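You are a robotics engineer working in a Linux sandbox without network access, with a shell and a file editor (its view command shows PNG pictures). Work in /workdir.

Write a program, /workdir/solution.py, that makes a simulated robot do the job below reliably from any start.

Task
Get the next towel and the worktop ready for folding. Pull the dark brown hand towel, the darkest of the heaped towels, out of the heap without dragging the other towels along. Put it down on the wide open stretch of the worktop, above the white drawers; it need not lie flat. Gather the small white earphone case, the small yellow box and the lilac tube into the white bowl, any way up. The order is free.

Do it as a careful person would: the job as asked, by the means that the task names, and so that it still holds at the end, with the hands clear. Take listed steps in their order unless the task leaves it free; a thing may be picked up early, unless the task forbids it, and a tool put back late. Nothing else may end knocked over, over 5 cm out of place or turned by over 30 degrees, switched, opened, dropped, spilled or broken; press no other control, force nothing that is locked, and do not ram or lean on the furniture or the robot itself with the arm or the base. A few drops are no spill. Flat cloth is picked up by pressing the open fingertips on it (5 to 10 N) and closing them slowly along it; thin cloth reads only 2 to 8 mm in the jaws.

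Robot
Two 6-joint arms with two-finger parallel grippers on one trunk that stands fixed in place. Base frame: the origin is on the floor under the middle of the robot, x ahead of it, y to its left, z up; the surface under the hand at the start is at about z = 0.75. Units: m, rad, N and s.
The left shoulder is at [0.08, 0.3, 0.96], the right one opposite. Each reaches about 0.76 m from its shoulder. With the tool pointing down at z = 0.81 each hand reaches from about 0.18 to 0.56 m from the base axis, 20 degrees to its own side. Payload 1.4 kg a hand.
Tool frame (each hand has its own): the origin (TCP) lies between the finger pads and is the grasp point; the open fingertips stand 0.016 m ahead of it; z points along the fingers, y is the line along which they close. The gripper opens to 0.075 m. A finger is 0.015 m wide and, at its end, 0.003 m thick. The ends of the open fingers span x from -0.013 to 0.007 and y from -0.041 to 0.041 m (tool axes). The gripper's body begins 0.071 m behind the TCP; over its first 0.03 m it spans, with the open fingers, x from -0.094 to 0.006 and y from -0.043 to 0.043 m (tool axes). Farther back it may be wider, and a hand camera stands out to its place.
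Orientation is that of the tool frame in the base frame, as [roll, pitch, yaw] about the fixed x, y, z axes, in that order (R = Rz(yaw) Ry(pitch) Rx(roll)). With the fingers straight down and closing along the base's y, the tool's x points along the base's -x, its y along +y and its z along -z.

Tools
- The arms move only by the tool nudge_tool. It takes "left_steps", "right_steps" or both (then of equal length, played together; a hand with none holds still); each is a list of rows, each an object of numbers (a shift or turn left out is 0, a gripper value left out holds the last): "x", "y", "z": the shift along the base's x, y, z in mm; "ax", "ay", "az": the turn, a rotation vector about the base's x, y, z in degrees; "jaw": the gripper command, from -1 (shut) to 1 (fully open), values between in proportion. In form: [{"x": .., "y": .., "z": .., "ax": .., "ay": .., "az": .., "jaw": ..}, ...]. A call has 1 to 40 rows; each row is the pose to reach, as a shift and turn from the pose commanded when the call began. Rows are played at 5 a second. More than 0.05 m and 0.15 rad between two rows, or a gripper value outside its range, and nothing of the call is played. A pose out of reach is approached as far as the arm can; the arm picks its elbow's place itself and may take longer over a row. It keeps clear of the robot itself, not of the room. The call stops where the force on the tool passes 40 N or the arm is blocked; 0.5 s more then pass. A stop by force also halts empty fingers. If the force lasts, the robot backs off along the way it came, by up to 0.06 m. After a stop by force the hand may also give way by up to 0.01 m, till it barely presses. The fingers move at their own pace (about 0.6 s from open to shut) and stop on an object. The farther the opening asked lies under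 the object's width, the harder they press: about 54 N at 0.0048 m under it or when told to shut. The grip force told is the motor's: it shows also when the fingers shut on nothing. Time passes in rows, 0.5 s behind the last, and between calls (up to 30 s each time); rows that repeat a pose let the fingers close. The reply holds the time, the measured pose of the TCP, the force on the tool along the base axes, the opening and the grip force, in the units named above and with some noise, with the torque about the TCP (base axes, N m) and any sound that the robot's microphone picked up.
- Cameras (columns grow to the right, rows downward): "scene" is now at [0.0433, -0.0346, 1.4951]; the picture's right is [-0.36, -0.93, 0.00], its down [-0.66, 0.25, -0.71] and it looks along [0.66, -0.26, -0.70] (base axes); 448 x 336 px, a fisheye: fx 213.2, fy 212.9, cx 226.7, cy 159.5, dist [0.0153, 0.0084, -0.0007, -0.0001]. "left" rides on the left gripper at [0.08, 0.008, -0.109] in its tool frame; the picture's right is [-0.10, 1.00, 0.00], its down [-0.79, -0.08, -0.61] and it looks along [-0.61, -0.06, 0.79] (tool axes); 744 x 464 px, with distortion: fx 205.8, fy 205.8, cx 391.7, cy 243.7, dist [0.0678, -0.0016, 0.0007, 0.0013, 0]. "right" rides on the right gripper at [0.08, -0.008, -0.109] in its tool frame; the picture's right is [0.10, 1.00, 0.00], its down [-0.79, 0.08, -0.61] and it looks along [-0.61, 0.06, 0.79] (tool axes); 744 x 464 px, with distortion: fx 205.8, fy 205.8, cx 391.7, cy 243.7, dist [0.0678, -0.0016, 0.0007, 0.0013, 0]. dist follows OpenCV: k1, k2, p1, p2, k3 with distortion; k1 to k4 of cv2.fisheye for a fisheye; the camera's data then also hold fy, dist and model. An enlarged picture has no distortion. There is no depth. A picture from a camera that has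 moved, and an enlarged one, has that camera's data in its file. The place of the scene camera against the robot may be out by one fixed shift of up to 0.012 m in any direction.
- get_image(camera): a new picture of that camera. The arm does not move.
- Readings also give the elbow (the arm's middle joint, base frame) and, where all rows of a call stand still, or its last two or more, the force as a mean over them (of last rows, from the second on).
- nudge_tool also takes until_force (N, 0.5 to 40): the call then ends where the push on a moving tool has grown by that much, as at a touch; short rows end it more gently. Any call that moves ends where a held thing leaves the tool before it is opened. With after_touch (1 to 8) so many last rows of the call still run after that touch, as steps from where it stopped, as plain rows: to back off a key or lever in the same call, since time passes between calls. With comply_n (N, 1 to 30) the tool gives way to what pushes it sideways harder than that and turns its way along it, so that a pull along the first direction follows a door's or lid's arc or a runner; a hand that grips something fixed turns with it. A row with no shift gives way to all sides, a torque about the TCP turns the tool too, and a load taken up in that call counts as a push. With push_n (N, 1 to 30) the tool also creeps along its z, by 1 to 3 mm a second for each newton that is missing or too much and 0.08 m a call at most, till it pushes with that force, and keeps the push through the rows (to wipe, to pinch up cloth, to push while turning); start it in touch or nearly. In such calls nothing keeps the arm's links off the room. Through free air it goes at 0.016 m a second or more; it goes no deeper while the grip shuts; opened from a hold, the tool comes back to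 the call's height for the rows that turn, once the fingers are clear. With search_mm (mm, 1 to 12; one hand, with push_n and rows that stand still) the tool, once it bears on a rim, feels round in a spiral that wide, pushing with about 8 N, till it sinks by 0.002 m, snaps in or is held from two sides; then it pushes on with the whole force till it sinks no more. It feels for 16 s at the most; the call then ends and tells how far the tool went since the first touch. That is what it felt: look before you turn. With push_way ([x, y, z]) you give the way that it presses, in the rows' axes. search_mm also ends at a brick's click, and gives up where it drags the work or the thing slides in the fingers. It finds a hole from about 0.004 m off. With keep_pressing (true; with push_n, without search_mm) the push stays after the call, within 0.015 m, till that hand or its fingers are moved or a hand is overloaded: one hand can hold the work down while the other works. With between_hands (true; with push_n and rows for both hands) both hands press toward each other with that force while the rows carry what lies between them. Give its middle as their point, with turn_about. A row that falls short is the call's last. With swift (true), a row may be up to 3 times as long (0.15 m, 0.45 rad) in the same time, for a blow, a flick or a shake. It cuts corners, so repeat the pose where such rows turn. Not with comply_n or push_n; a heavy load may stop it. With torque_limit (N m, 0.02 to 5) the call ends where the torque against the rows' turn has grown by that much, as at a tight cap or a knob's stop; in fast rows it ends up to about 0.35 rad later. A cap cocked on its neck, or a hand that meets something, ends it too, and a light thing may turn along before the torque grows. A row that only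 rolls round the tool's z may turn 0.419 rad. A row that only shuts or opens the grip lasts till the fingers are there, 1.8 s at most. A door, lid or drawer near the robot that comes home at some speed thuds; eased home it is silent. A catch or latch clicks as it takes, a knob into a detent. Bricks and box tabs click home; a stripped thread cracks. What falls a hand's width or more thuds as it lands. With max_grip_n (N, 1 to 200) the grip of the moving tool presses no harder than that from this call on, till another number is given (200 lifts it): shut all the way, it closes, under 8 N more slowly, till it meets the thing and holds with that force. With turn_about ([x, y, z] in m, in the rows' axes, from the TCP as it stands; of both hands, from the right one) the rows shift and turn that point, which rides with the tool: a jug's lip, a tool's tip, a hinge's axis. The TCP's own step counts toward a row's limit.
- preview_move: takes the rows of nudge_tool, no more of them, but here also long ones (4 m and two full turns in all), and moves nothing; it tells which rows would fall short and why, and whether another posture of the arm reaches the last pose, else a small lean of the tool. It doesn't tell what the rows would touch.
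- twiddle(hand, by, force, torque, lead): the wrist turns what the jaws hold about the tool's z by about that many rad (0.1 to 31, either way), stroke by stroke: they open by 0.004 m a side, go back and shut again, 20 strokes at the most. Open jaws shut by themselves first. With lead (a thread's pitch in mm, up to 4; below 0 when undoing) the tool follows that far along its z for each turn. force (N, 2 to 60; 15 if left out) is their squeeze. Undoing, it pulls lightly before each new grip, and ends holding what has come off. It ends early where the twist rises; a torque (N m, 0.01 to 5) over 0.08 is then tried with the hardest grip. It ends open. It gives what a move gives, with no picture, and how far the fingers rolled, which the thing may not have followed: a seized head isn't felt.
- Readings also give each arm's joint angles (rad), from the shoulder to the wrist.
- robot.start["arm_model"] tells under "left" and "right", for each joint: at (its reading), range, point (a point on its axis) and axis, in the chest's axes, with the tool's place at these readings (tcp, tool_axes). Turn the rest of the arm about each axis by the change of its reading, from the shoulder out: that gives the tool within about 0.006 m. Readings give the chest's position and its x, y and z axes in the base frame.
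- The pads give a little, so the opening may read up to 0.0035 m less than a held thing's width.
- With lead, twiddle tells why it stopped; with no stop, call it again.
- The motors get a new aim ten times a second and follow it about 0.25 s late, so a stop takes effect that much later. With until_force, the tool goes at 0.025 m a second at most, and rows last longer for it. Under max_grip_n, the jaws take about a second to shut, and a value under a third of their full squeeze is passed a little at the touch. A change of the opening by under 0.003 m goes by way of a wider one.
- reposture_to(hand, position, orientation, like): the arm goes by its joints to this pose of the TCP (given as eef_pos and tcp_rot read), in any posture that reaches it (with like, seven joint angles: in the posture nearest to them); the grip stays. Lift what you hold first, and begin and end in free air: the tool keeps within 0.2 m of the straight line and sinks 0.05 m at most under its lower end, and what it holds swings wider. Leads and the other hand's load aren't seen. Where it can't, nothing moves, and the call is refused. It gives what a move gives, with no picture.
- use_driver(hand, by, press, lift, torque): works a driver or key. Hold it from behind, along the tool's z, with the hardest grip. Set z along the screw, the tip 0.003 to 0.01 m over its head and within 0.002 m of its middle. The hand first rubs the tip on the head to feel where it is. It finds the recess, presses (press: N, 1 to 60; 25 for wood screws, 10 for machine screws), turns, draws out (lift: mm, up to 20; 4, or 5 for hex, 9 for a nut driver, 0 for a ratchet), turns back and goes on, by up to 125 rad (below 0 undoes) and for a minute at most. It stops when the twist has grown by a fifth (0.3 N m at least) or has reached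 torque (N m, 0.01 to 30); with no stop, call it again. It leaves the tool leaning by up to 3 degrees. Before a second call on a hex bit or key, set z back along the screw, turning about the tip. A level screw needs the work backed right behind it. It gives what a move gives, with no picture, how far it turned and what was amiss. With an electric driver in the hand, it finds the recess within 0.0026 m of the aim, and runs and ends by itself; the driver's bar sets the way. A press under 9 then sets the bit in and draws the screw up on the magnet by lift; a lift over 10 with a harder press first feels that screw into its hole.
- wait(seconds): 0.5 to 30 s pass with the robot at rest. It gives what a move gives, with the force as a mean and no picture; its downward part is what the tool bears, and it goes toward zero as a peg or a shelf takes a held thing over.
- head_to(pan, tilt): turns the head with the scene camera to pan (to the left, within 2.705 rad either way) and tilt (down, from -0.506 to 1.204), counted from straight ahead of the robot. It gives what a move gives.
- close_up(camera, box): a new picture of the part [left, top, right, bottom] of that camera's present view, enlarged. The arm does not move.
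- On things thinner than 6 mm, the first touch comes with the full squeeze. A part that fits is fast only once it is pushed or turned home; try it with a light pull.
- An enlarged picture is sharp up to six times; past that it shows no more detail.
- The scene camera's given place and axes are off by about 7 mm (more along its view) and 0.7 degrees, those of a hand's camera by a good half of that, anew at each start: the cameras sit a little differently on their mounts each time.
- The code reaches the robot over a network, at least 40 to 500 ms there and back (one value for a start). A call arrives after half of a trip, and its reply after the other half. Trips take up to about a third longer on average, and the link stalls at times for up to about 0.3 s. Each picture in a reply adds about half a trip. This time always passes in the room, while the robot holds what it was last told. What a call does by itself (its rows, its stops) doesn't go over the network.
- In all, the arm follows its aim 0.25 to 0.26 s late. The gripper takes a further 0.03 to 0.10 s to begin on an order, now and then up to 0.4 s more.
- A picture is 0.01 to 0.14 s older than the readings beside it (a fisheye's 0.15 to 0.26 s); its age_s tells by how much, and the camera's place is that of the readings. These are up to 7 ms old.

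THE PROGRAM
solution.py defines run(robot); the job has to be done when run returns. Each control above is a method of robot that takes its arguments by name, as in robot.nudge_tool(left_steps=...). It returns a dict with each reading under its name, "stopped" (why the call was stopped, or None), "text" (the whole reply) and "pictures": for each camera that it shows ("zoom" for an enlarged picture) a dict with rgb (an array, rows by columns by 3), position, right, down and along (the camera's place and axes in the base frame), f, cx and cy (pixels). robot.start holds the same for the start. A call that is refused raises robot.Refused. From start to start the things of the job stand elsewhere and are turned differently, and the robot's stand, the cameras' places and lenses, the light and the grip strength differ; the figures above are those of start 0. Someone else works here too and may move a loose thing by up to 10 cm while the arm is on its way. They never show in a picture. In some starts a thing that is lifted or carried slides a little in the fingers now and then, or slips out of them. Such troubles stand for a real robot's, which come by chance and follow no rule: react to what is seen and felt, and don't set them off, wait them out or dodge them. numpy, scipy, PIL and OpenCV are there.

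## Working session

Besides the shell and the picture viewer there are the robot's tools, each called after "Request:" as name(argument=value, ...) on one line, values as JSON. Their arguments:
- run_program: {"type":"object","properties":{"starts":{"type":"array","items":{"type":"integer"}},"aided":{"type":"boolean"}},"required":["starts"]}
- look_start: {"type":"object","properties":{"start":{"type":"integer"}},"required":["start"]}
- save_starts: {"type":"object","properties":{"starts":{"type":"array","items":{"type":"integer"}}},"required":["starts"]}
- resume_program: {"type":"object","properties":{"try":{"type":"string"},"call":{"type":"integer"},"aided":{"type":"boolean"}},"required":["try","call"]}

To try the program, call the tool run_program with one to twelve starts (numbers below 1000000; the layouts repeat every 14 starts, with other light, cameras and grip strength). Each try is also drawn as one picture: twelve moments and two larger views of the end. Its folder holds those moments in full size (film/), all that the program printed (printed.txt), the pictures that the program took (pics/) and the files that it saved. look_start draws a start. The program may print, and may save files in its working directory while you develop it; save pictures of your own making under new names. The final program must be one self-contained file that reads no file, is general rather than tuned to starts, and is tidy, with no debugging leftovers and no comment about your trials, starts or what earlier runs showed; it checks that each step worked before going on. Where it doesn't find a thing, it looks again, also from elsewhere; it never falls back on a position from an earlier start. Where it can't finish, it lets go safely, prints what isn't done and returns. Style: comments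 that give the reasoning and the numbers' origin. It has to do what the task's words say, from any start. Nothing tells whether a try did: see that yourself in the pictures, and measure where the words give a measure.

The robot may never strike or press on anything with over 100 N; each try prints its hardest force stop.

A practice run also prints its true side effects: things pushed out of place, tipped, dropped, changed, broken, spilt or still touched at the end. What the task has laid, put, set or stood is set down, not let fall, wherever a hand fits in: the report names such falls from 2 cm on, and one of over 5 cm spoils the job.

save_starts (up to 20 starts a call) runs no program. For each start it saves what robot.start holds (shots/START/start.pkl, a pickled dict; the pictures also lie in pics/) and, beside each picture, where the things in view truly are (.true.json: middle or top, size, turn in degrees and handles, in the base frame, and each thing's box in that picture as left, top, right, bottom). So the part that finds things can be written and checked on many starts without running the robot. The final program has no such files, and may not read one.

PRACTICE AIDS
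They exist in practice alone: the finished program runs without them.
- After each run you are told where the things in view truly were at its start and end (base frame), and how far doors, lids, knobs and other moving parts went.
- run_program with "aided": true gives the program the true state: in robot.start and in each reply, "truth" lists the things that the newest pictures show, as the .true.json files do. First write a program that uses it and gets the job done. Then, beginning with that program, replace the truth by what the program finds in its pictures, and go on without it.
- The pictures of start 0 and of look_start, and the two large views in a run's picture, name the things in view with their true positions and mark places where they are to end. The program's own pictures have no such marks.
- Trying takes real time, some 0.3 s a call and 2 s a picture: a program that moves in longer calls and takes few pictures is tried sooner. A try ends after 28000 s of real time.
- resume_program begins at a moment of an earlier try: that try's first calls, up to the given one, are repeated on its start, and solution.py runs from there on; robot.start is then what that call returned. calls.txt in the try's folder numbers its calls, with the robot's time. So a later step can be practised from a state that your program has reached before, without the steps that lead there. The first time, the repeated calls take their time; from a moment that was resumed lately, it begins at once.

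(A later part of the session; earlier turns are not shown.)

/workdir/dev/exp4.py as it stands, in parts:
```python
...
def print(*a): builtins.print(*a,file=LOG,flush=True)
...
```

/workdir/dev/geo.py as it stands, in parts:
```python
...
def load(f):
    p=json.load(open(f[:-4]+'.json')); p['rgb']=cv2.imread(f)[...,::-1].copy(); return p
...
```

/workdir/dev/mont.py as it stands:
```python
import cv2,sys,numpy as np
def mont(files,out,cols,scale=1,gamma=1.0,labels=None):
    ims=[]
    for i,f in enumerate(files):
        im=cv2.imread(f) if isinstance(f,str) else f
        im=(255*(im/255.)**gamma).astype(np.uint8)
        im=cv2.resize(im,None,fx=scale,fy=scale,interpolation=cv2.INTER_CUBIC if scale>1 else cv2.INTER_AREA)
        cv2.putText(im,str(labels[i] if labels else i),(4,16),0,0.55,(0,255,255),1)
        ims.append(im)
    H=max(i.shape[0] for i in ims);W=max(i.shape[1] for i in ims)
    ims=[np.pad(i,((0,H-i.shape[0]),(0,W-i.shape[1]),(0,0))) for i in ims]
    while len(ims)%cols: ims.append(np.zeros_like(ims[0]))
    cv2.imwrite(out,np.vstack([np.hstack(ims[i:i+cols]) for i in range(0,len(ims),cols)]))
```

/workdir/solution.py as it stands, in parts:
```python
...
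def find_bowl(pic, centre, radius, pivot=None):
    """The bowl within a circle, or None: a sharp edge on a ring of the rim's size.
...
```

```bash
cd /workdir && cat src/20_see.py
```

```text
# ------------------------------------------------------------------ pictures

def project(pic, points):
    """Pixel (column, row) of base-frame points; NaN where the lens cannot see them."""
    rays = np.asarray(points, float) - pic["position"]
    x, y, z = (rays @ np.asarray(pic[axis]) for axis in ("right", "down", "along"))
    if pic.get("model") == "fisheye":
        off_axis = np.hypot(x, y) + 1e-12
        angle = np.arctan2(off_axis, z)
        bent = angle * (1 + sum(k * angle ** (2 * i + 2) for i, k in enumerate(pic["dist"])))
        u, v = x * bent / off_axis, y * bent / off_axis
    else:
        # Past 68 degrees off the axis the distortion polynomial no longer holds.
        z = np.where(np.hypot(x, y) < 2.5 * z, z, np.nan)
        u, v = x / z, y / z
        if "dist" in pic:
            k1, k2, p1, p2, k3 = pic["dist"]
            r2 = u * u + v * v
            gain = 1 + r2 * (k1 + r2 * (k2 + r2 * k3))
            u, v = (u * gain + 2 * p1 * u * v + p2 * (r2 + 2 * u * u),
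                    v * gain + 2 * p2 * u * v + p1 * (r2 + 2 * v * v))
    return np.stack([pic["cx"] + pic["f"] * u, pic["cy"] + pic.get("fy", pic["f"]) * v], -1)


class Plan:
    """A picture laid onto a level plane: a square map, rows along x, columns along y.

    light, red and blue are logarithms relative to the worktop's own colour (red
    and blue against green), which takes out exposure and colour cast.
    """

    def __init__(self, pic, centre, half, z, cell):
        self.eye, self.z, self.cell = np.asarray(pic["position"]), z, cell
        steps = np.arange(-round(half / cell), round(half / cell) + 1) * cell
        self.xy = np.stack(np.meshgrid(steps, steps, indexing="ij"), -1) + centre
        pixels = np.nan_to_num(project(pic, at(self.xy, z)) - 0.5, nan=-9).astype(np.float32)
        rows, columns = pic["rgb"].shape[:2]
        self.seen = np.all((pixels >= 1) & (pixels <= (columns - 2, rows - 2)), -1)
        calm = cv2.GaussianBlur(pic["rgb"].astype(np.float32), (0, 0), 0.6)
        logs = np.log(2 + cv2.remap(calm, pixels[..., 0], pixels[..., 1], cv2.INTER_LINEAR))
        self.light = logs.mean(-1)
        self.red, self.blue = logs[..., 0] - logs[..., 1], logs[..., 2] - logs[..., 1]
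        # The worktop is the commonest of the bright surfaces in any map made here.
        if self.seen.any():
            bright = self.seen & (self.light > np.percentile(self.light[self.seen], 90) - 0.5)
            for layer in (self.light, self.red, self.blue):
                layer -= np.median(layer[bright])

    def sample(self, layer, xy):
        """A layer's values at base-frame places."""
        cells = np.moveaxis((xy - self.xy[0, 0]) / self.cell, -1, 0)
        return ndimage.map_coordinates(np.asarray(layer, np.float32), cells, order=1)

    def cast(self, points):
        """Where points in space show in this map."""
        rays = points - self.eye
        return self.eye[:2] + rays[..., :2] * (self.z - self.eye[2]) / rays[..., 2:]

    def smooth(self, layer, metres):
        return cv2.GaussianBlur(layer.astype(np.float32), (0, 0), metres / self.cell)

    def disc(self, metres):
        size = 2 * max(1, round(metres / self.cell)) + 1
        return cv2.getStructuringElement(cv2.MORPH_ELLIPSE, (size, size))

    def grow(self, mask, metres):
        return cv2.dilate(mask.astype(np.uint8), self.disc(metres)) > 0

    def without_specks(self, mask, metres):
        return self.grow(~self.grow(~mask, metres), metres)

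    def distance_to(self, mask):
        return cv2.distanceTransform((~mask).astype(np.uint8), cv2.DIST_L2, 5) * self.cell

    def dark(self):
        """Fingers, towels and gaps: under half as bright as the worktop."""
        return self.smooth(self.light, 0.0015) < -0.75

    def yellow(self):
        """0 to 1.  The box has blue -0.95 and red 0.16; the wooden floor blue -0.2."""
        return np.clip((-self.smooth(self.blue, 0.001) - 0.3) / 0.3, 0, 1) * (self.light > -1.3)

    def lilac(self):
        """0 to 1.  The tube has red 0.10, blue 0.20 and light -0.2; the towels are darker."""
        tint = self.smooth(self.red + self.blue, 0.0015)
        bluish = self.smooth(self.blue, 0.0015) > 0.03
        return np.clip((tint - 0.08) / 0.14, 0, 1) * bluish * (self.light > -0.9)

    def rise(self, layer, blur):
        """By how much a layer rises for each millimetre along x and along y."""
        return np.stack(np.gradient(self.smooth(layer, blur), self.cell * 1000))

    def edges(self, layer, faint, ignore=False):
        """A layer's rise, levelled to about 1 where it beats `faint`.

        Levelling makes a faint edge all round count for more than a strong bit of one.
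        """
        rise = self.rise(layer, 0.0012)
        rise /= np.sqrt((rise ** 2).sum(0) + faint ** 2)
        return rise * ~self.grow(~self.seen | ignore, 0.002)

    def facing(self, edges, slack):
        """For each of 16 headings: how strongly an edge within `slack` rises that way."""
        strength = np.hypot(*edges) + 1e-6
        layers = []
        for x, y in direction(np.arange(16) * np.pi / 8):
            # The fourth power of the cosine leaves half at 33 degrees off the heading.
            agree = np.clip((edges[0] * x + edges[1] * y) / strength, 0, 1)
            layer = (strength * agree ** 4).astype(np.float32)
            layers.append(cv2.dilate(layer, self.disc(slack)) if slack else layer)
        return np.array(layers)

    def peaks(self, score, allowed, count):
        """The places of the best few local maxima of a score."""
        score = np.where(allowed & self.seen, score, -1).astype(np.float32)
        tops = np.argwhere((score == cv2.dilate(score, self.disc(0.02))) & (score > 0))
        return [self.xy[cell] for cell in sorted(map(tuple, tops), key=lambda c: -score[c])[:count]]


def match_outline(plan, layers, corners, count, strict=True):
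    """For each cell, 0 to 1: how well edges that rise inward follow a convex outline there.

    A thing in full view has edges on every side: if strict, the weakest third counts for half.
    """
    ring = cv2.convexHull(corners.astype(np.float32), clockwise=False)[:, 0].astype(float)
    ring = np.vstack([ring, ring[:1]])
    way = np.r_[0, np.cumsum(length(np.diff(ring, axis=0)))]
    marks = np.linspace(0, way[-1], count, endpoint=False)
    points = np.stack([np.interp(marks, way, ring[:, i]) for i in (0, 1)], -1)
    inward = turned(np.roll(points, -1, 0) - np.roll(points, 1, 0), np.pi / 2)
    faces = np.round(heading(inward) / (np.pi / 8)).astype(int) % 16
    moved = [cv2.warpAffine(layers[face], np.array([[1, 0, -y], [0, 1, -x]]), layers.shape[1:])
             for face, (x, y) in zip(faces, points / plan.cell)]
    each = count // 6
    sixths = np.array([sum(moved[i:i + each]) / each for i in range(0, count, each)])
    weakest = (sixths + np.roll(sixths, 1, 0)).min(0) / 2
    return (sixths.mean(0) + weakest) / 2 if strict else sixths.mean(0)


# ------------------------------------------------------------------ the small things

def outline_of(kind, extra=0.0):
    """The rounded rectangle that a thing shows from above, its length along x."""
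    inner = (np.array([kind.length, kind.width]) - kind.margin + extra) / 2 - kind.corner
    return np.array([np.sign(direction(quarter + np.pi / 4)) * inner
                     + kind.corner * direction(quarter + part)
                     for quarter in np.arange(4) * np.pi / 2 for part in (0, np.pi / 4, np.pi / 2)])


def thing_edges(plan, kind):
    """Box and tube have their colour; the white case only the contact shadow round it."""
    if kind is not CASE:
        return plan.edges(plan.yellow() if kind is BOX else plan.lilac(), 0.06)
    coloured = plan.grow(plan.yellow() + plan.lilac() > 0.5, 0.002)
    # Grain and soft shadows rise by under 0.02 a mm, the case's edge by 0.03 to 0.15.
    return plan.edges(np.maximum(plan.light, -0.9), 0.025, coloured)


def socket_bonus(plan):
    """0 to 0.3 for small dark marks, like the 8 x 3 mm socket on top of the case.

    Under the hand's shadow a part of the case's outline fades, but the socket never does.
    """
    light = plan.smooth(plan.light, 0.0008)
    closed = cv2.morphologyEx(light, cv2.MORPH_CLOSE, plan.disc(0.004))
    return 0.3 * np.clip(plan.smooth(closed - light, 0.001) / 0.25, 0, 1) * (closed > -0.5)


def clutter(plan, seen):
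    """The fine detail in a ring 22 to 45 mm round the case, leaving out the fingers and things.

    It is under 0.011 on the worktop, and about 0.025 at the drawers' handles and edges.
    """
    detail = np.abs(plan.smooth(plan.light, 0.0008) - plan.smooth(plan.light, 0.003))
    known = plan.without_specks(plan.dark(), 0.003) | (plan.yellow() + plan.lilac() > 0.5)
    away = length(np.maximum(np.abs(turned(plan.xy - seen.xy, -seen.yaw)) - (0.02, 0.01), 0))
    ring = (away > 0.022) & (away < 0.045) & ~plan.grow(known | ~plan.seen, 0.008)
    return detail[ring].mean() if ring.any() else 0.03


def fit_thing(pic, kind, near, floor):
    """Fit the thing's solid outline, as this camera would see it, within 15 mm of a guess."""
    plan = Plan(pic, near, 0.07, floor + kind.height / 2, 0.001)
    edges = thing_edges(plan, kind)
    loose = plan.facing(edges, 0.002)
    sharp = (loose + plan.facing(edges, 0)) / 2
    # Rounded things show less of their height than a sharp box does.
    heights = (floor + kind.corner / 2, floor + kind.height - kind.corner / 2)
    bonus = np.where(length(plan.xy - near) < 0.015, 0.0, -2.0)
    if kind is CASE:
        top = plan.cast(at(near, floor + kind.height)) - near
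        bonus += plan.sample(socket_bonus(plan), plan.xy + top)

    def fit(yaw, layers):
        solid = np.vstack([at(turned(outline_of(kind), yaw) + near, z) for z in heights])
        score = match_outline(plan, layers, plan.cast(solid) - near, 36) + bonus
        best = np.unravel_index(score.argmax(), score.shape)
        return Seen(plan.xy[best], yaw, score[best])

    rough = best_of(fit(yaw, sharp) for yaw in np.radians(np.arange(0, 180, 12)))
    fine = best_of(fit(rough.yaw + turn, sharp) for turn in np.radians((-6, -3, 0, 3, 6)))
    doubt = 25 * max(0, clutter(plan, fine) - 0.01) if kind is CASE and floor == TABLE else 0
    return fine._replace(score=fit(fine.yaw, loose).score - doubt)


def find_thing(pic, kind, centre, radius, bowl=None, inside=False):
    """The best match for a small thing within a circle, or None.

    Given a bowl, only what shows beside its opening counts, or else only what shows inside.
    """
    floor = TABLE + FLOOR_HEIGHT * inside
    plan = Plan(pic, centre, radius + 0.04, floor + kind.height / 2, 0.002)
    layers = plan.facing(thing_edges(plan, kind), 0.004)
    score = np.max([match_outline(plan, layers, turned(outline_of(kind, 0.003), yaw), 24)
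                    for yaw in np.radians(np.arange(0, 180, 18))], axis=0)
    if kind is CASE:
        score += cv2.dilate(socket_bonus(plan), plan.disc(0.012))
    where = length(plan.xy - centre) <= radius
    if bowl:
        middle, rim = plan.cast(at([bowl.xy, bowl.xy + (RIM_RADIUS, 0)], TABLE + RIM_HEIGHT))
        where &= (length(plan.xy - middle) < length(rim - middle)) == inside
    guesses = plan.peaks(score, where, 8 if kind is CASE and radius > 0.15 else 3)
    fits = [fit_thing(pic, kind, guess, floor) for guess in guesses]
    # A thing in full view scores 0.8 to 1.2, one half hidden 0.6, and the case in the shadow
    # right under the hand 0.5.  Marks on the worktop stay under 0.55, shadows in the bowl
    # under 0.66, and a wide search also meets handles and such, which reach 0.7.
    least = 0.75 if radius > 0.15 else 0.58
    if kind is CASE and radius < 0.1:
        least = 0.68 if inside else 0.46
    return best_of(fit for fit in fits if fit.score > least)


def find_bowl(pic, centre, radius, pivot=None):
    """The bowl within a circle, or None: a sharp edge on a ring of the rim's size.

    A hand camera is tilted against its reading, about the TCP (the pivot), and sags
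    unread on a stretched arm.  Both change the rim's outline and are fitted with it, so
    that the result tells where the bowl is for this hand.
    """
    plan = Plan(pic, centre, radius + 0.15, TABLE + RIM_HEIGHT, 0.002)
    # Only sharp edges count, whichever way they rise: the shading inside is soft.
    fine, coarse = (plan.rise(np.maximum(plan.light, -0.6), blur) for blur in (0.0012, 0.004))
    sharp = np.maximum(np.hypot(*fine) - np.hypot(*coarse), 0)
    edges = fine / (np.hypot(*fine) + 1e-6) * sharp / np.hypot(sharp, 0.005)
    edges *= ~plan.grow(~plan.seen | plan.dark() | (plan.yellow() > 0.5), 0.004)
    # Edges that rise inward, to the white rim, count for more than those that fall.
    stages = [plan.facing(edges, slack) for slack in (0.008, 0.006, 0.004, 0.002, 0)]
    stages = [np.maximum(layers, 0.7 * np.roll(layers, 8, 0)) for layers in stages]
    outward = direction(np.arange(64) * np.pi / 32)
    faces = (np.arange(64) + 34) // 4 % 16
    # How far off a guess may be: x, y, height, radius, and the tilt about x and y.
    doubt = np.array([0.015, 0.015, 0.003, 0.002, 0.01, 0.01] if pivot is None else
                     [0.015, 0.015, 0.008, 0.001, 0.08, 0.08])

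    def support(draws, layers):
        points = at(draws[:, None, :2] + draws[:, None, 3:4] * outward, draws[:, None, 2])
        about = draws[:, None, :3] if pivot is None else pivot
        points = about + (points - about) @ rot("XY", draws[:, 4:].T).transpose(0, 2, 1)
        cells = np.round((plan.cast(points) - plan.xy[0, 0]) / plan.cell).astype(int)
        rows, columns = np.moveaxis(np.clip(cells, 0, len(plan.xy) - 1), -1, 0)
        return layers[faces, rows, columns].mean(1)

    def refine(guess):
        """Cross-entropy search: draw fits at random, keep the best, narrow down."""
        chance = np.random.default_rng(0)
        first = mean = np.r_[guess, plan.z + 0.005 * (pivot is not None), RIM_RADIUS, 0, 0]
        spread = np.diag(doubt ** 2)
        for layers in stages:
            for _ in range(3):
                draws = chance.multivariate_normal(mean, spread + np.diag(doubt / 40) ** 2, 2000)
                strain = (((draws - first) / doubt)[:, 2:] ** 2).sum(1)
                kept = draws[np.argsort(0.01 * strain - support(draws, layers))[:60]]
                mean, spread = kept.mean(0), 1.5 * np.cov(kept.T)
        return Bowl(mean[:2], mean[2] - RIM_HEIGHT, mean[4:], support(mean[None], stages[3])[0])

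    rough = match_outline(plan, stages[0], RIM_RADIUS * outward, 36, strict=False)
    guesses = plan.peaks(rough, length(plan.xy - centre) <= radius, 3)
    fits = [refine(guess) for guess in guesses + [centre]]
    if pivot is not None:
        # A ring far from where the bowl was last seen must fit the better by more.
        fits = [fit._replace(score=fit.score - 1.5 * max(0, length(fit.xy - centre) - 0.04))
                for fit in fits]
    # The rim scores 0.62 to 0.95; the worktop's marks and ill-fitting rings under 0.5.
    return best_of(fit for fit in fits if fit.score > 0.55)


def levelled(pic, bowl, pivot):
    """A hand camera's picture with its place and axes put right by the fit of the bowl."""
    tilt = rot("XY", bowl.tilt)
    axes = {axis: pic[axis] @ tilt for axis in ("right", "down", "along")}
    position = pivot + (pic["position"] - pivot) @ tilt + (TABLE - bowl.foot) * UP
    return dict(pic, position=position, **axes)


# ------------------------------------------------------------------ the towel

def towel_masks(plan):
    """Where the map is dark, where the brown towel shows, and where the other towels do.

    Brown has red 0.06 and blue 0.02.  The slate and mauve towels have blue 0.12, the
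    robot's dark parts no red or no blue, and the floor in the gaps blue -0.15.  The
    light's own tint varies by 0.04 over the room, so the worktop close by is the measure.
    """
    dark = plan.dark() & plan.seen
    bare = plan.seen & (plan.light > -0.3) & (np.hypot(plan.red, plan.blue) < 0.08)

    def mean_over(layer, mask, metres):
        return plan.smooth(layer * mask, metres) / (plan.smooth(mask, metres) + 1e-3)

    red, blue = (mean_over(layer, dark, 0.007) - mean_over(layer, bare, 0.04)
                 for layer in (plan.red, plan.blue))
    brown = dark & (red > 0.02) & (blue > -0.045) & (blue < 0.07)
    others = plan.without_specks(dark & (blue > 0.08), 0.008)
    return dark, plan.without_specks(brown, 0.006), others


def find_hem(pic, centre, radius, chosen=None):
    """Where to pinch the brown towel, and the heading of its edge there, or None.

    The best place is on a straight edge that lies on bare worktop, so that the fingers
    gather all its folds and no other towel, and 55 mm from a free corner, so that
    lifting it peels the towel out from under the others instead of hauling them.
    An edge that runs like the one already `chosen` counts for more, lest the hand dither.
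    """
    plan = Plan(pic, centre, radius + 0.1, TABLE + 0.012, 0.002)
    dark, brown, others = towel_masks(plan)
    room = plan.distance_to(others)
    bare = plan.seen & (plan.light > -0.6)
    patch = np.array(list(product(np.linspace(-0.03, 0.03, 7), np.linspace(0.006, 0.06, 7))))
    found = []
    solid = plan.without_specks(~plan.without_specks(~dark, 0.004), 0.004).astype(np.uint8)
    for ring in cv2.findContours(solid, cv2.RETR_EXTERNAL, cv2.CHAIN_APPROX_NONE)[0]:
        ring = plan.xy[ring[:, 0, 1], ring[:, 0, 0]]             # dark lies to the left
        way = np.r_[0, np.cumsum(length(np.diff(ring, axis=0)))]
        if way[-1] < 0.25:
            continue
        edge = np.stack([np.interp(np.arange(0, way[-1], 0.005), way, xs) for xs in ring.T], -1)

        def ahead(values, metres):
            return np.roll(values, -round(metres / 0.005), 0)

        bend = heading(ahead(edge, 0.025) - edge) - heading(edge - ahead(edge, -0.025))
        bend = (bend + np.pi) % (2 * np.pi) - np.pi              # positive round a corner
        yaw = heading(ahead(edge, 0.03) - ahead(edge, -0.03))
        along, inward = direction(yaw), direction(yaw + np.pi / 2)
        covered = edge[:, None] + patch[:, :1] * along[:, None] + patch[:, 1:] * inward[:, None]
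        brownness = plan.sample(brown, covered).mean(1)
        pinch = edge + 0.025 * inward
        corner = np.clip(bend, 0, 1.6) * plan.sample(plan.seen, edge - 0.01 * inward)
        score = (2 * brownness + np.minimum(plan.sample(room, pinch) / 0.055, 1)
                 - ndimage.maximum_filter1d(np.abs(bend), 7, mode="wrap")
                 + 0.5 * np.maximum(ahead(corner, 0.055), ahead(corner, -0.055)))
        if chosen:
            score += np.cos(yaw - chosen.yaw)
        usable = ((brownness > 0.5) & (plan.sample(room, pinch + 0.035 * inward) > 0.005)
                  & (plan.sample(bare, edge - 0.015 * inward) > 0.5)
                  & (length(pinch - centre) <= radius))
        found += [Seen(pinch[i], yaw[i], score[i]) for i in np.flatnonzero(usable)]
    return best_of(found)


def open_worktop(pic, centre, radius):
    """A coarse map, and for each cell how far the plain worktop reaches all round it."""
    plan = Plan(pic, centre, radius, TABLE, 0.005)
    light = plan.smooth(plan.light, 0.004)
    # The worktop's seams dip by under 0.05; the upstand at the wall and any thing by more.
    relief = np.abs(light - plan.smooth(light, 0.015)) > 0.06
    tinted = np.hypot(plan.smooth(plan.red, 0.008), plan.smooth(plan.blue, 0.008)) > 0.12
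    return plan, plan.distance_to(~plan.seen | (light < -0.6) | relief | tinted)
```

View /tmp/m1.png

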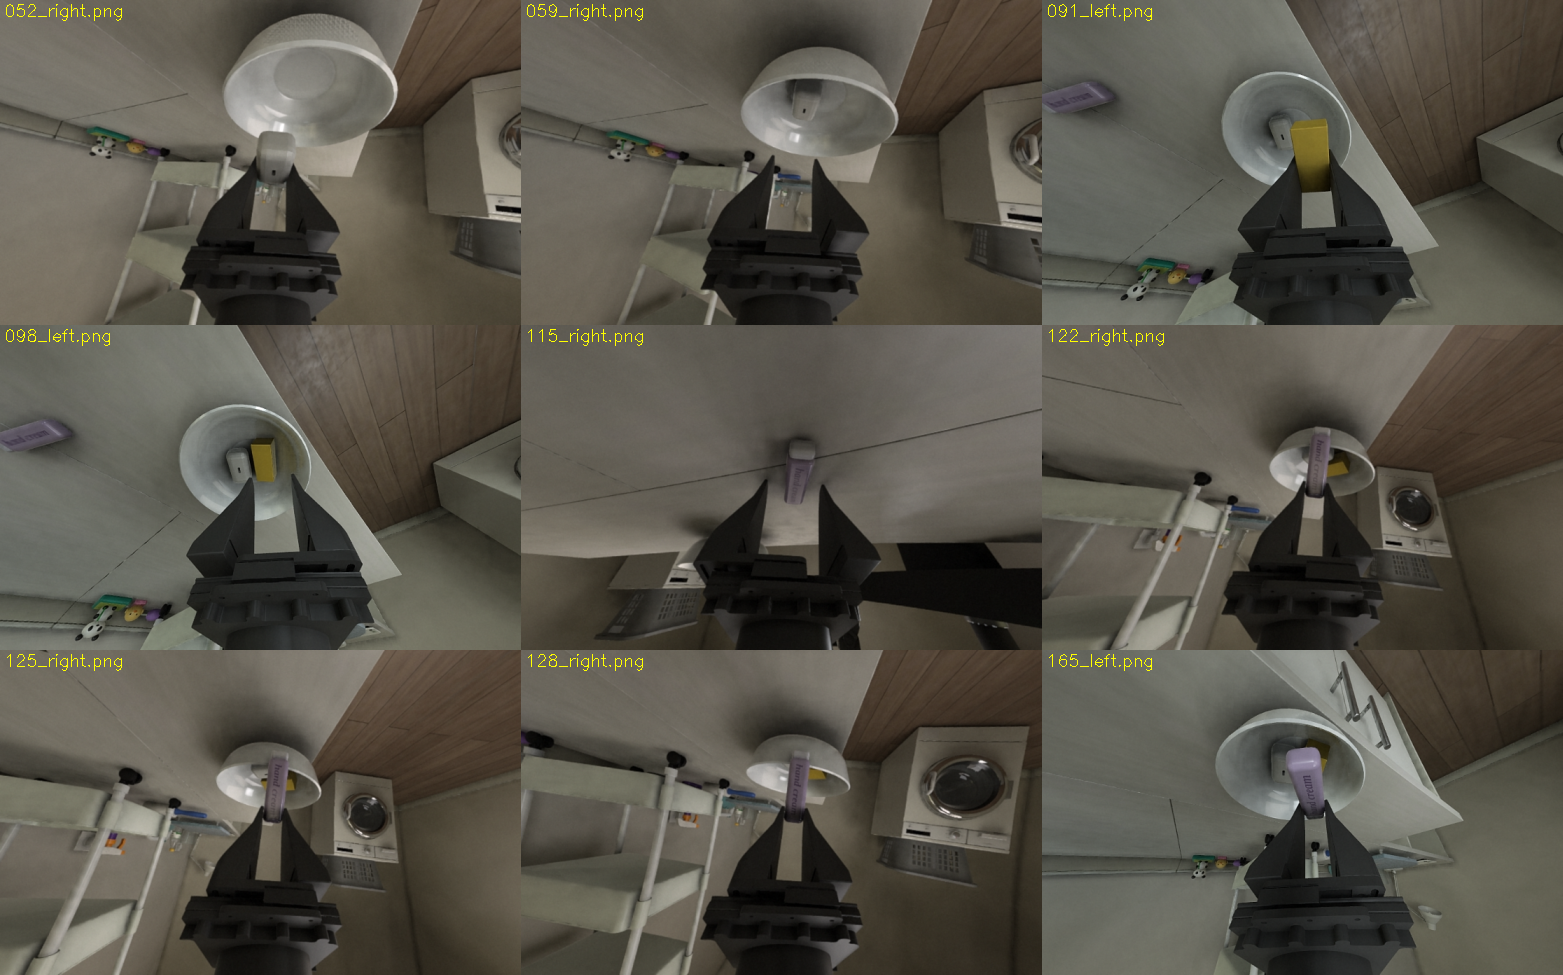

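```bash
cd /workdir && cat runs/029_start2014/pics/122_right.json; echo; cat > /tmp/b1.py <<'EOF'
import sys; sys.path.insert(0,'dev'); sys.path.insert(0,'.')
import numpy as np
from geo import load
import solution as S
d='runs/029_start2014/pics/'
CAM={'left':np.array([0.08,0.008,-0.109]),'right':np.array([0.08,-0.008,-0.109])}
AX={'left':np.array([[-0.10,1,0],[-0.79,-0.08,-0.61],[-0.61,-0.06,0.79]]),'right':np.array([[0.10,1,0],[-0.79,0.08,-0.61],[-0.61,0.06,0.79]])}
def tool(pic,side):
    B=np.array([pic['right'],pic['down'],pic['along']])
    U,_,Vt=np.linalg.svd(B.T@AX[side]); R=U@Vt
    return np.array(pic['position'])-R@CAM[side],R
for n in ['007_zoom','030_zoom','052_right','059_right','091_left','098_left','108_right','111_right','115_right','122_right','125_right','128_right','144_zoom','165_left','172_left','177_zoom']:
    pic=load(d+n+'.png'); side=n.split('_')[1]
    for k in ('position','right','down','along'): pic[k]=np.array(pic[k])
    if side=='zoom':
        b=S.find_bowl(pic,S.FRONT,0.5); print(n,b)
    else:
        p,R=tool(pic,side)
        print(n,'tcp',p.round(3),'z',R[:,2].round(2),'x',R[:,0].round(2))
        for c in ([0.52,0.151],[0.595,0.261]):
            b=S.find_bowl(pic,np.array(c),0.12,p)
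            print('    ',c,b and (b.xy.round(3),round(b.foot,3),b.tilt.round(3),round(b.score,2)))
EOF
python3 /tmp/b1.py
```

```text
{"position": [0.3852, 0.0241, 0.9299], "right": [-0.7553, 0.6528, -0.0579], "down": [0.1622, 0.2718, 0.9486], "along": [0.6349, 0.7071, -0.3112], "f": 205.8, "cx": 391.7, "cy": 243.7, "fy": 205.8, "dist": [0.0678, -0.0016, 0.0007, 0.0013, 0], "model": "radial", "age_s": 0.104}
007_zoom Bowl(xy=array([0.52199409, 0.15708185]), foot=np.float64(0.750270358289649), tilt=array([0.00124741, 0.00048205]), score=np.float32(0.87976813))
030_zoom Bowl(xy=array([0.52179797, 0.15703252]), foot=np.float64(0.7504777528401041), tilt=array([0.00199314, 0.00142718]), score=np.float32(0.88155687))
052_right tcp [0.504 0.134 0.888] z [ 0.67  0.18 -0.72] x [-0.7  -0.18 -0.69]
     [0.52, 0.151] (array([0.519, 0.165]), np.float64(0.761), array([ 0.057, -0.043]), np.float32(0.68))
     [0.595, 0.261] (array([0.52 , 0.163]), np.float64(0.759), array([ 0.068, -0.055]), np.float64(0.55))
059_right tcp [0.491 0.136 0.877] z [ 0.66  0.18 -0.73] x [-0.7  -0.2  -0.68]
     [0.52, 0.151] (array([0.521, 0.162]), np.float64(0.76), array([ 0.074, -0.041]), np.float32(0.79))
     [0.595, 0.261] (array([0.522, 0.162]), np.float64(0.76), array([ 0.076, -0.037]), np.float64(0.65))
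091_left tcp [0.494 0.175 0.89 ] z [ 0.07  0.01 -1.  ] x [-0.97 -0.22 -0.07]
     [0.52, 0.151] (array([0.516, 0.146]), np.float64(0.756), array([-0.057, -0.039]), np.float32(0.71))
     [0.595, 0.261] (array([0.516, 0.147]), np.float64(0.755), array([-0.064, -0.043]), np.float64(0.57))
098_left tcp [0.489 0.168 0.881] z [ 0.05  0.02 -1.  ] x [-0.98 -0.2  -0.05]
     [0.52, 0.151] (array([0.513, 0.141]), np.float64(0.756), array([-0.05 , -0.057]), np.float32(0.75))
     [0.595, 0.261] (array([0.514, 0.141]), np.float64(0.757), array([-0.045, -0.047]), np.float64(0.6))
108_right tcp [ 0.505 -0.11   0.887] z [-0.12  0.32 -0.94] x [ 0.33 -0.88 -0.34]
     [0.52, 0.151] (array([0.525, 0.157]), np.float64(0.756), array([-0.01 , -0.016]), np.float32(0.59))
     [0.595, 0.261] None
111_right tcp [ 0.504 -0.104  0.824] z [-0.11  0.32 -0.94] x [ 0.34 -0.88 -0.34]
     [0.52, 0.151] None
     [0.595, 0.261] None
115_right tcp [ 0.501 -0.097  0.77 ] z [-0.11  0.32 -0.94] x [ 0.34 -0.88 -0.34]
     [0.52, 0.151] None
     [0.595, 0.261] None
122_right tcp [0.471 0.119 0.885] z [ 0.4   0.39 -0.83] x [-0.59 -0.58 -0.56]
     [0.52, 0.151] (array([0.531, 0.193]), np.float64(0.757), array([ 0.061, -0.021]), np.float64(0.73))
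     [0.595, 0.261] (array([0.53 , 0.193]), np.float64(0.758), array([ 0.058, -0.019]), np.float64(0.65))
125_right tcp [0.48  0.164 0.89 ] z [ 0.46  0.48 -0.74] x [-0.51 -0.54 -0.67]
     [0.52, 0.151] (array([0.556, 0.233]), np.float64(0.761), array([ 0.059, -0.016]), np.float64(0.65))
     [0.595, 0.261] (array([0.556, 0.233]), np.float64(0.76), array([ 0.064, -0.021]), np.float64(0.71))
128_right tcp [0.5   0.208 0.889] z [ 0.68  0.42 -0.6 ] x [-0.5  -0.33 -0.8 ]
     [0.52, 0.151] None
     [0.595, 0.261] (array([0.594, 0.271]), np.float64(0.764), array([ 0.078, -0.016]), np.float32(0.6))
144_zoom Bowl(xy=array([0.59655129, 0.26746086]), foot=np.float64(0.7501564956041908), tilt=array([-0.00124945, -0.00435798]), score=np.float32(0.84651905))
165_left tcp [0.562 0.288 0.877] z [ 0.51 -0.04 -0.86] x [-0.86  0.06 -0.51]
     [0.52, 0.151] (array([0.588, 0.261]), np.float64(0.758), array([-0.023, -0.099]), np.float64(0.66))
     [0.595, 0.261] (array([0.588, 0.262]), np.float64(0.758), array([-0.031, -0.097]), np.float32(0.79))
172_left tcp [0.559 0.286 0.893] z [ 0.52 -0.04 -0.85] x [-0.85  0.06 -0.52]
     [0.52, 0.151] (array([0.587, 0.26 ]), np.float64(0.759), array([-0.028, -0.086]), np.float64(0.75))
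     [0.595, 0.261] (array([0.588, 0.26 ]), np.float64(0.759), array([-0.028, -0.081]), np.float32(0.88))
177_zoom Bowl(xy=array([0.5957279 , 0.26682562]), foot=np.float64(0.7503425111492015), tilt=array([-0.00250221, -0.00181397]), score=np.float32(0.83332634))
```

```bash
cd /workdir && ls runs | sed 's/_start.*//' | uniq -c | tr '\n' ' '; ls runs/029_start3005/pics/*.png runs/029_start3007/pics/*.png | xargs -n1 basename | tr '\n' ' '; cat > dev/inhand.py <<'EOF'
"""Collect the hand pictures that show a held thing over the bowl."""
import sys; sys.path.insert(0,'dev'); sys.path.insert(0,'.')
import numpy as np, glob, json, cv2, pickle
from geo import load
CAM={'left':np.array([0.08,0.008,-0.109]),'right':np.array([0.08,-0.008,-0.109])}
AX={'left':np.array([[-0.10,1,0],[-0.79,-0.08,-0.61],[-0.61,-0.06,0.79]]),'right':np.array([[0.10,1,0],[-0.79,0.08,-0.61],[-0.61,0.06,0.79]])}
def tool(pic,side):
    B=np.array([pic['right'],pic['down'],pic['along']])
    U,_,Vt=np.linalg.svd(B.T@AX[side]); R=U@Vt
    return np.array(pic['position'])-R@CAM[side],R
if __name__=='__main__':
    out=[]
    for d in sorted(glob.glob('runs/0[12]*_start*')):
        fs=sorted(f for f in glob.glob(d+'/pics/*.json') if f.endswith(('left.json','right.json')))
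        last=None
        for f in fs:
            side=f[:-5].split('_')[-1]
            p,R=tool(json.load(open(f)),side)
            if p[2]<0.785: last=(f,side,p,R); n=0; continue
            if last and last[1]==side and 0.86<p[2]<0.92 and n==0:
                out.append((last[0][:-5]+'.png',f[:-5]+'.png',side,last[2],last[3],p,R)); n+=1
            last=None
    pickle.dump(out,open('dev/inhand.pkl','wb')); print(len(out))
EOF
python3 dev/inhand.py
```

```text
      1 002       1 004       6 005      12 006      12 007       1 008       1 009       6 010      12 011      12 012       8 013      12 014      12 015       1 016       1 017       1 018       1 019       1 020       1 021       1 022       1 023       6 024       6 025       6 026      12 027      12 028      12 029 000_left.png 000_right.png 000_scene.png 007_zoom.png 012_right.png 016_right.png 019_right.png 027_right.png 034_right.png 044_left.png 047_left.png 050_left.png 060_zoom.png 068_right.png 071_right.png 074_right.png 082_right.png 089_right.png 094_right.png 097_right.png 100_right.png 107_right.png 114_right.png 121_zoom.png 124_zoom.png 126_scene.png 130_right.png 133_right.png 166_zoom.png 000_left.png 000_right.png 000_scene.png 007_zoom.png 012_right.png 016_right.png 019_right.png 026_right.png 034_right.png 044_left.png 047_left.png 050_left.png 054_left.png 061_left.png 068_left.png 075_right.png 079_right.png 082_right.png 092_zoom.png 097_right.png 101_right.png 104_right.png 111_right.png 118_right.png 125_zoom.png 128_zoom.png 130_scene.png 134_right.png 137_right.png 170_zoom.png 338
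```

```bash
cd /workdir && cat > /tmp/b2.py <<'EOF'
import sys; sys.path.insert(0,'dev'); sys.path.insert(0,'.')
import numpy as np, pickle, cv2
from mont import mont
D=pickle.load(open('dev/inhand.pkl','rb'))
rows={'tube':[],'box':[],'case':[]}
for a,b,side,p0,R0,p1,R1 in D:
    im=cv2.imread(b)[...,::-1].astype(float)
    L=np.log(2+cv2.GaussianBlur(im,(0,0),1.2)); red=L[...,0]-L[...,1]; blue=L[...,2]-L[...,1]; light=L.mean(-1)
    br=light>np.percentile(light,90)-0.5
    red-=np.median(red[br]); blue-=np.median(blue[br])
    cx=378 if side=='left' else 398
    w=(slice(170,235),slice(cx-8,cx+8))
    yl=(blue[w]<-0.5).mean(); li=((red+blue)[w]>0.15).mean()
    k='box' if yl>0.3 else 'tube' if li>0.3 else 'case'
    rows[k].append((b,cx,a))
for k,v in rows.items():
    print(k,len(v))
    ims=[cv2.imread(b)[110:310,cx-50:cx+50] for b,cx,a in v]
    mont(ims,f'/tmp/ih_{k}.png',19,1.0,0.8,[str(i) for i in range(len(v))])
pickle.dump(rows,open('/tmp/rows.pkl','wb'))
EOF
python3 /tmp/b2.py
```

```text
tube 113
box 112
case 113
```

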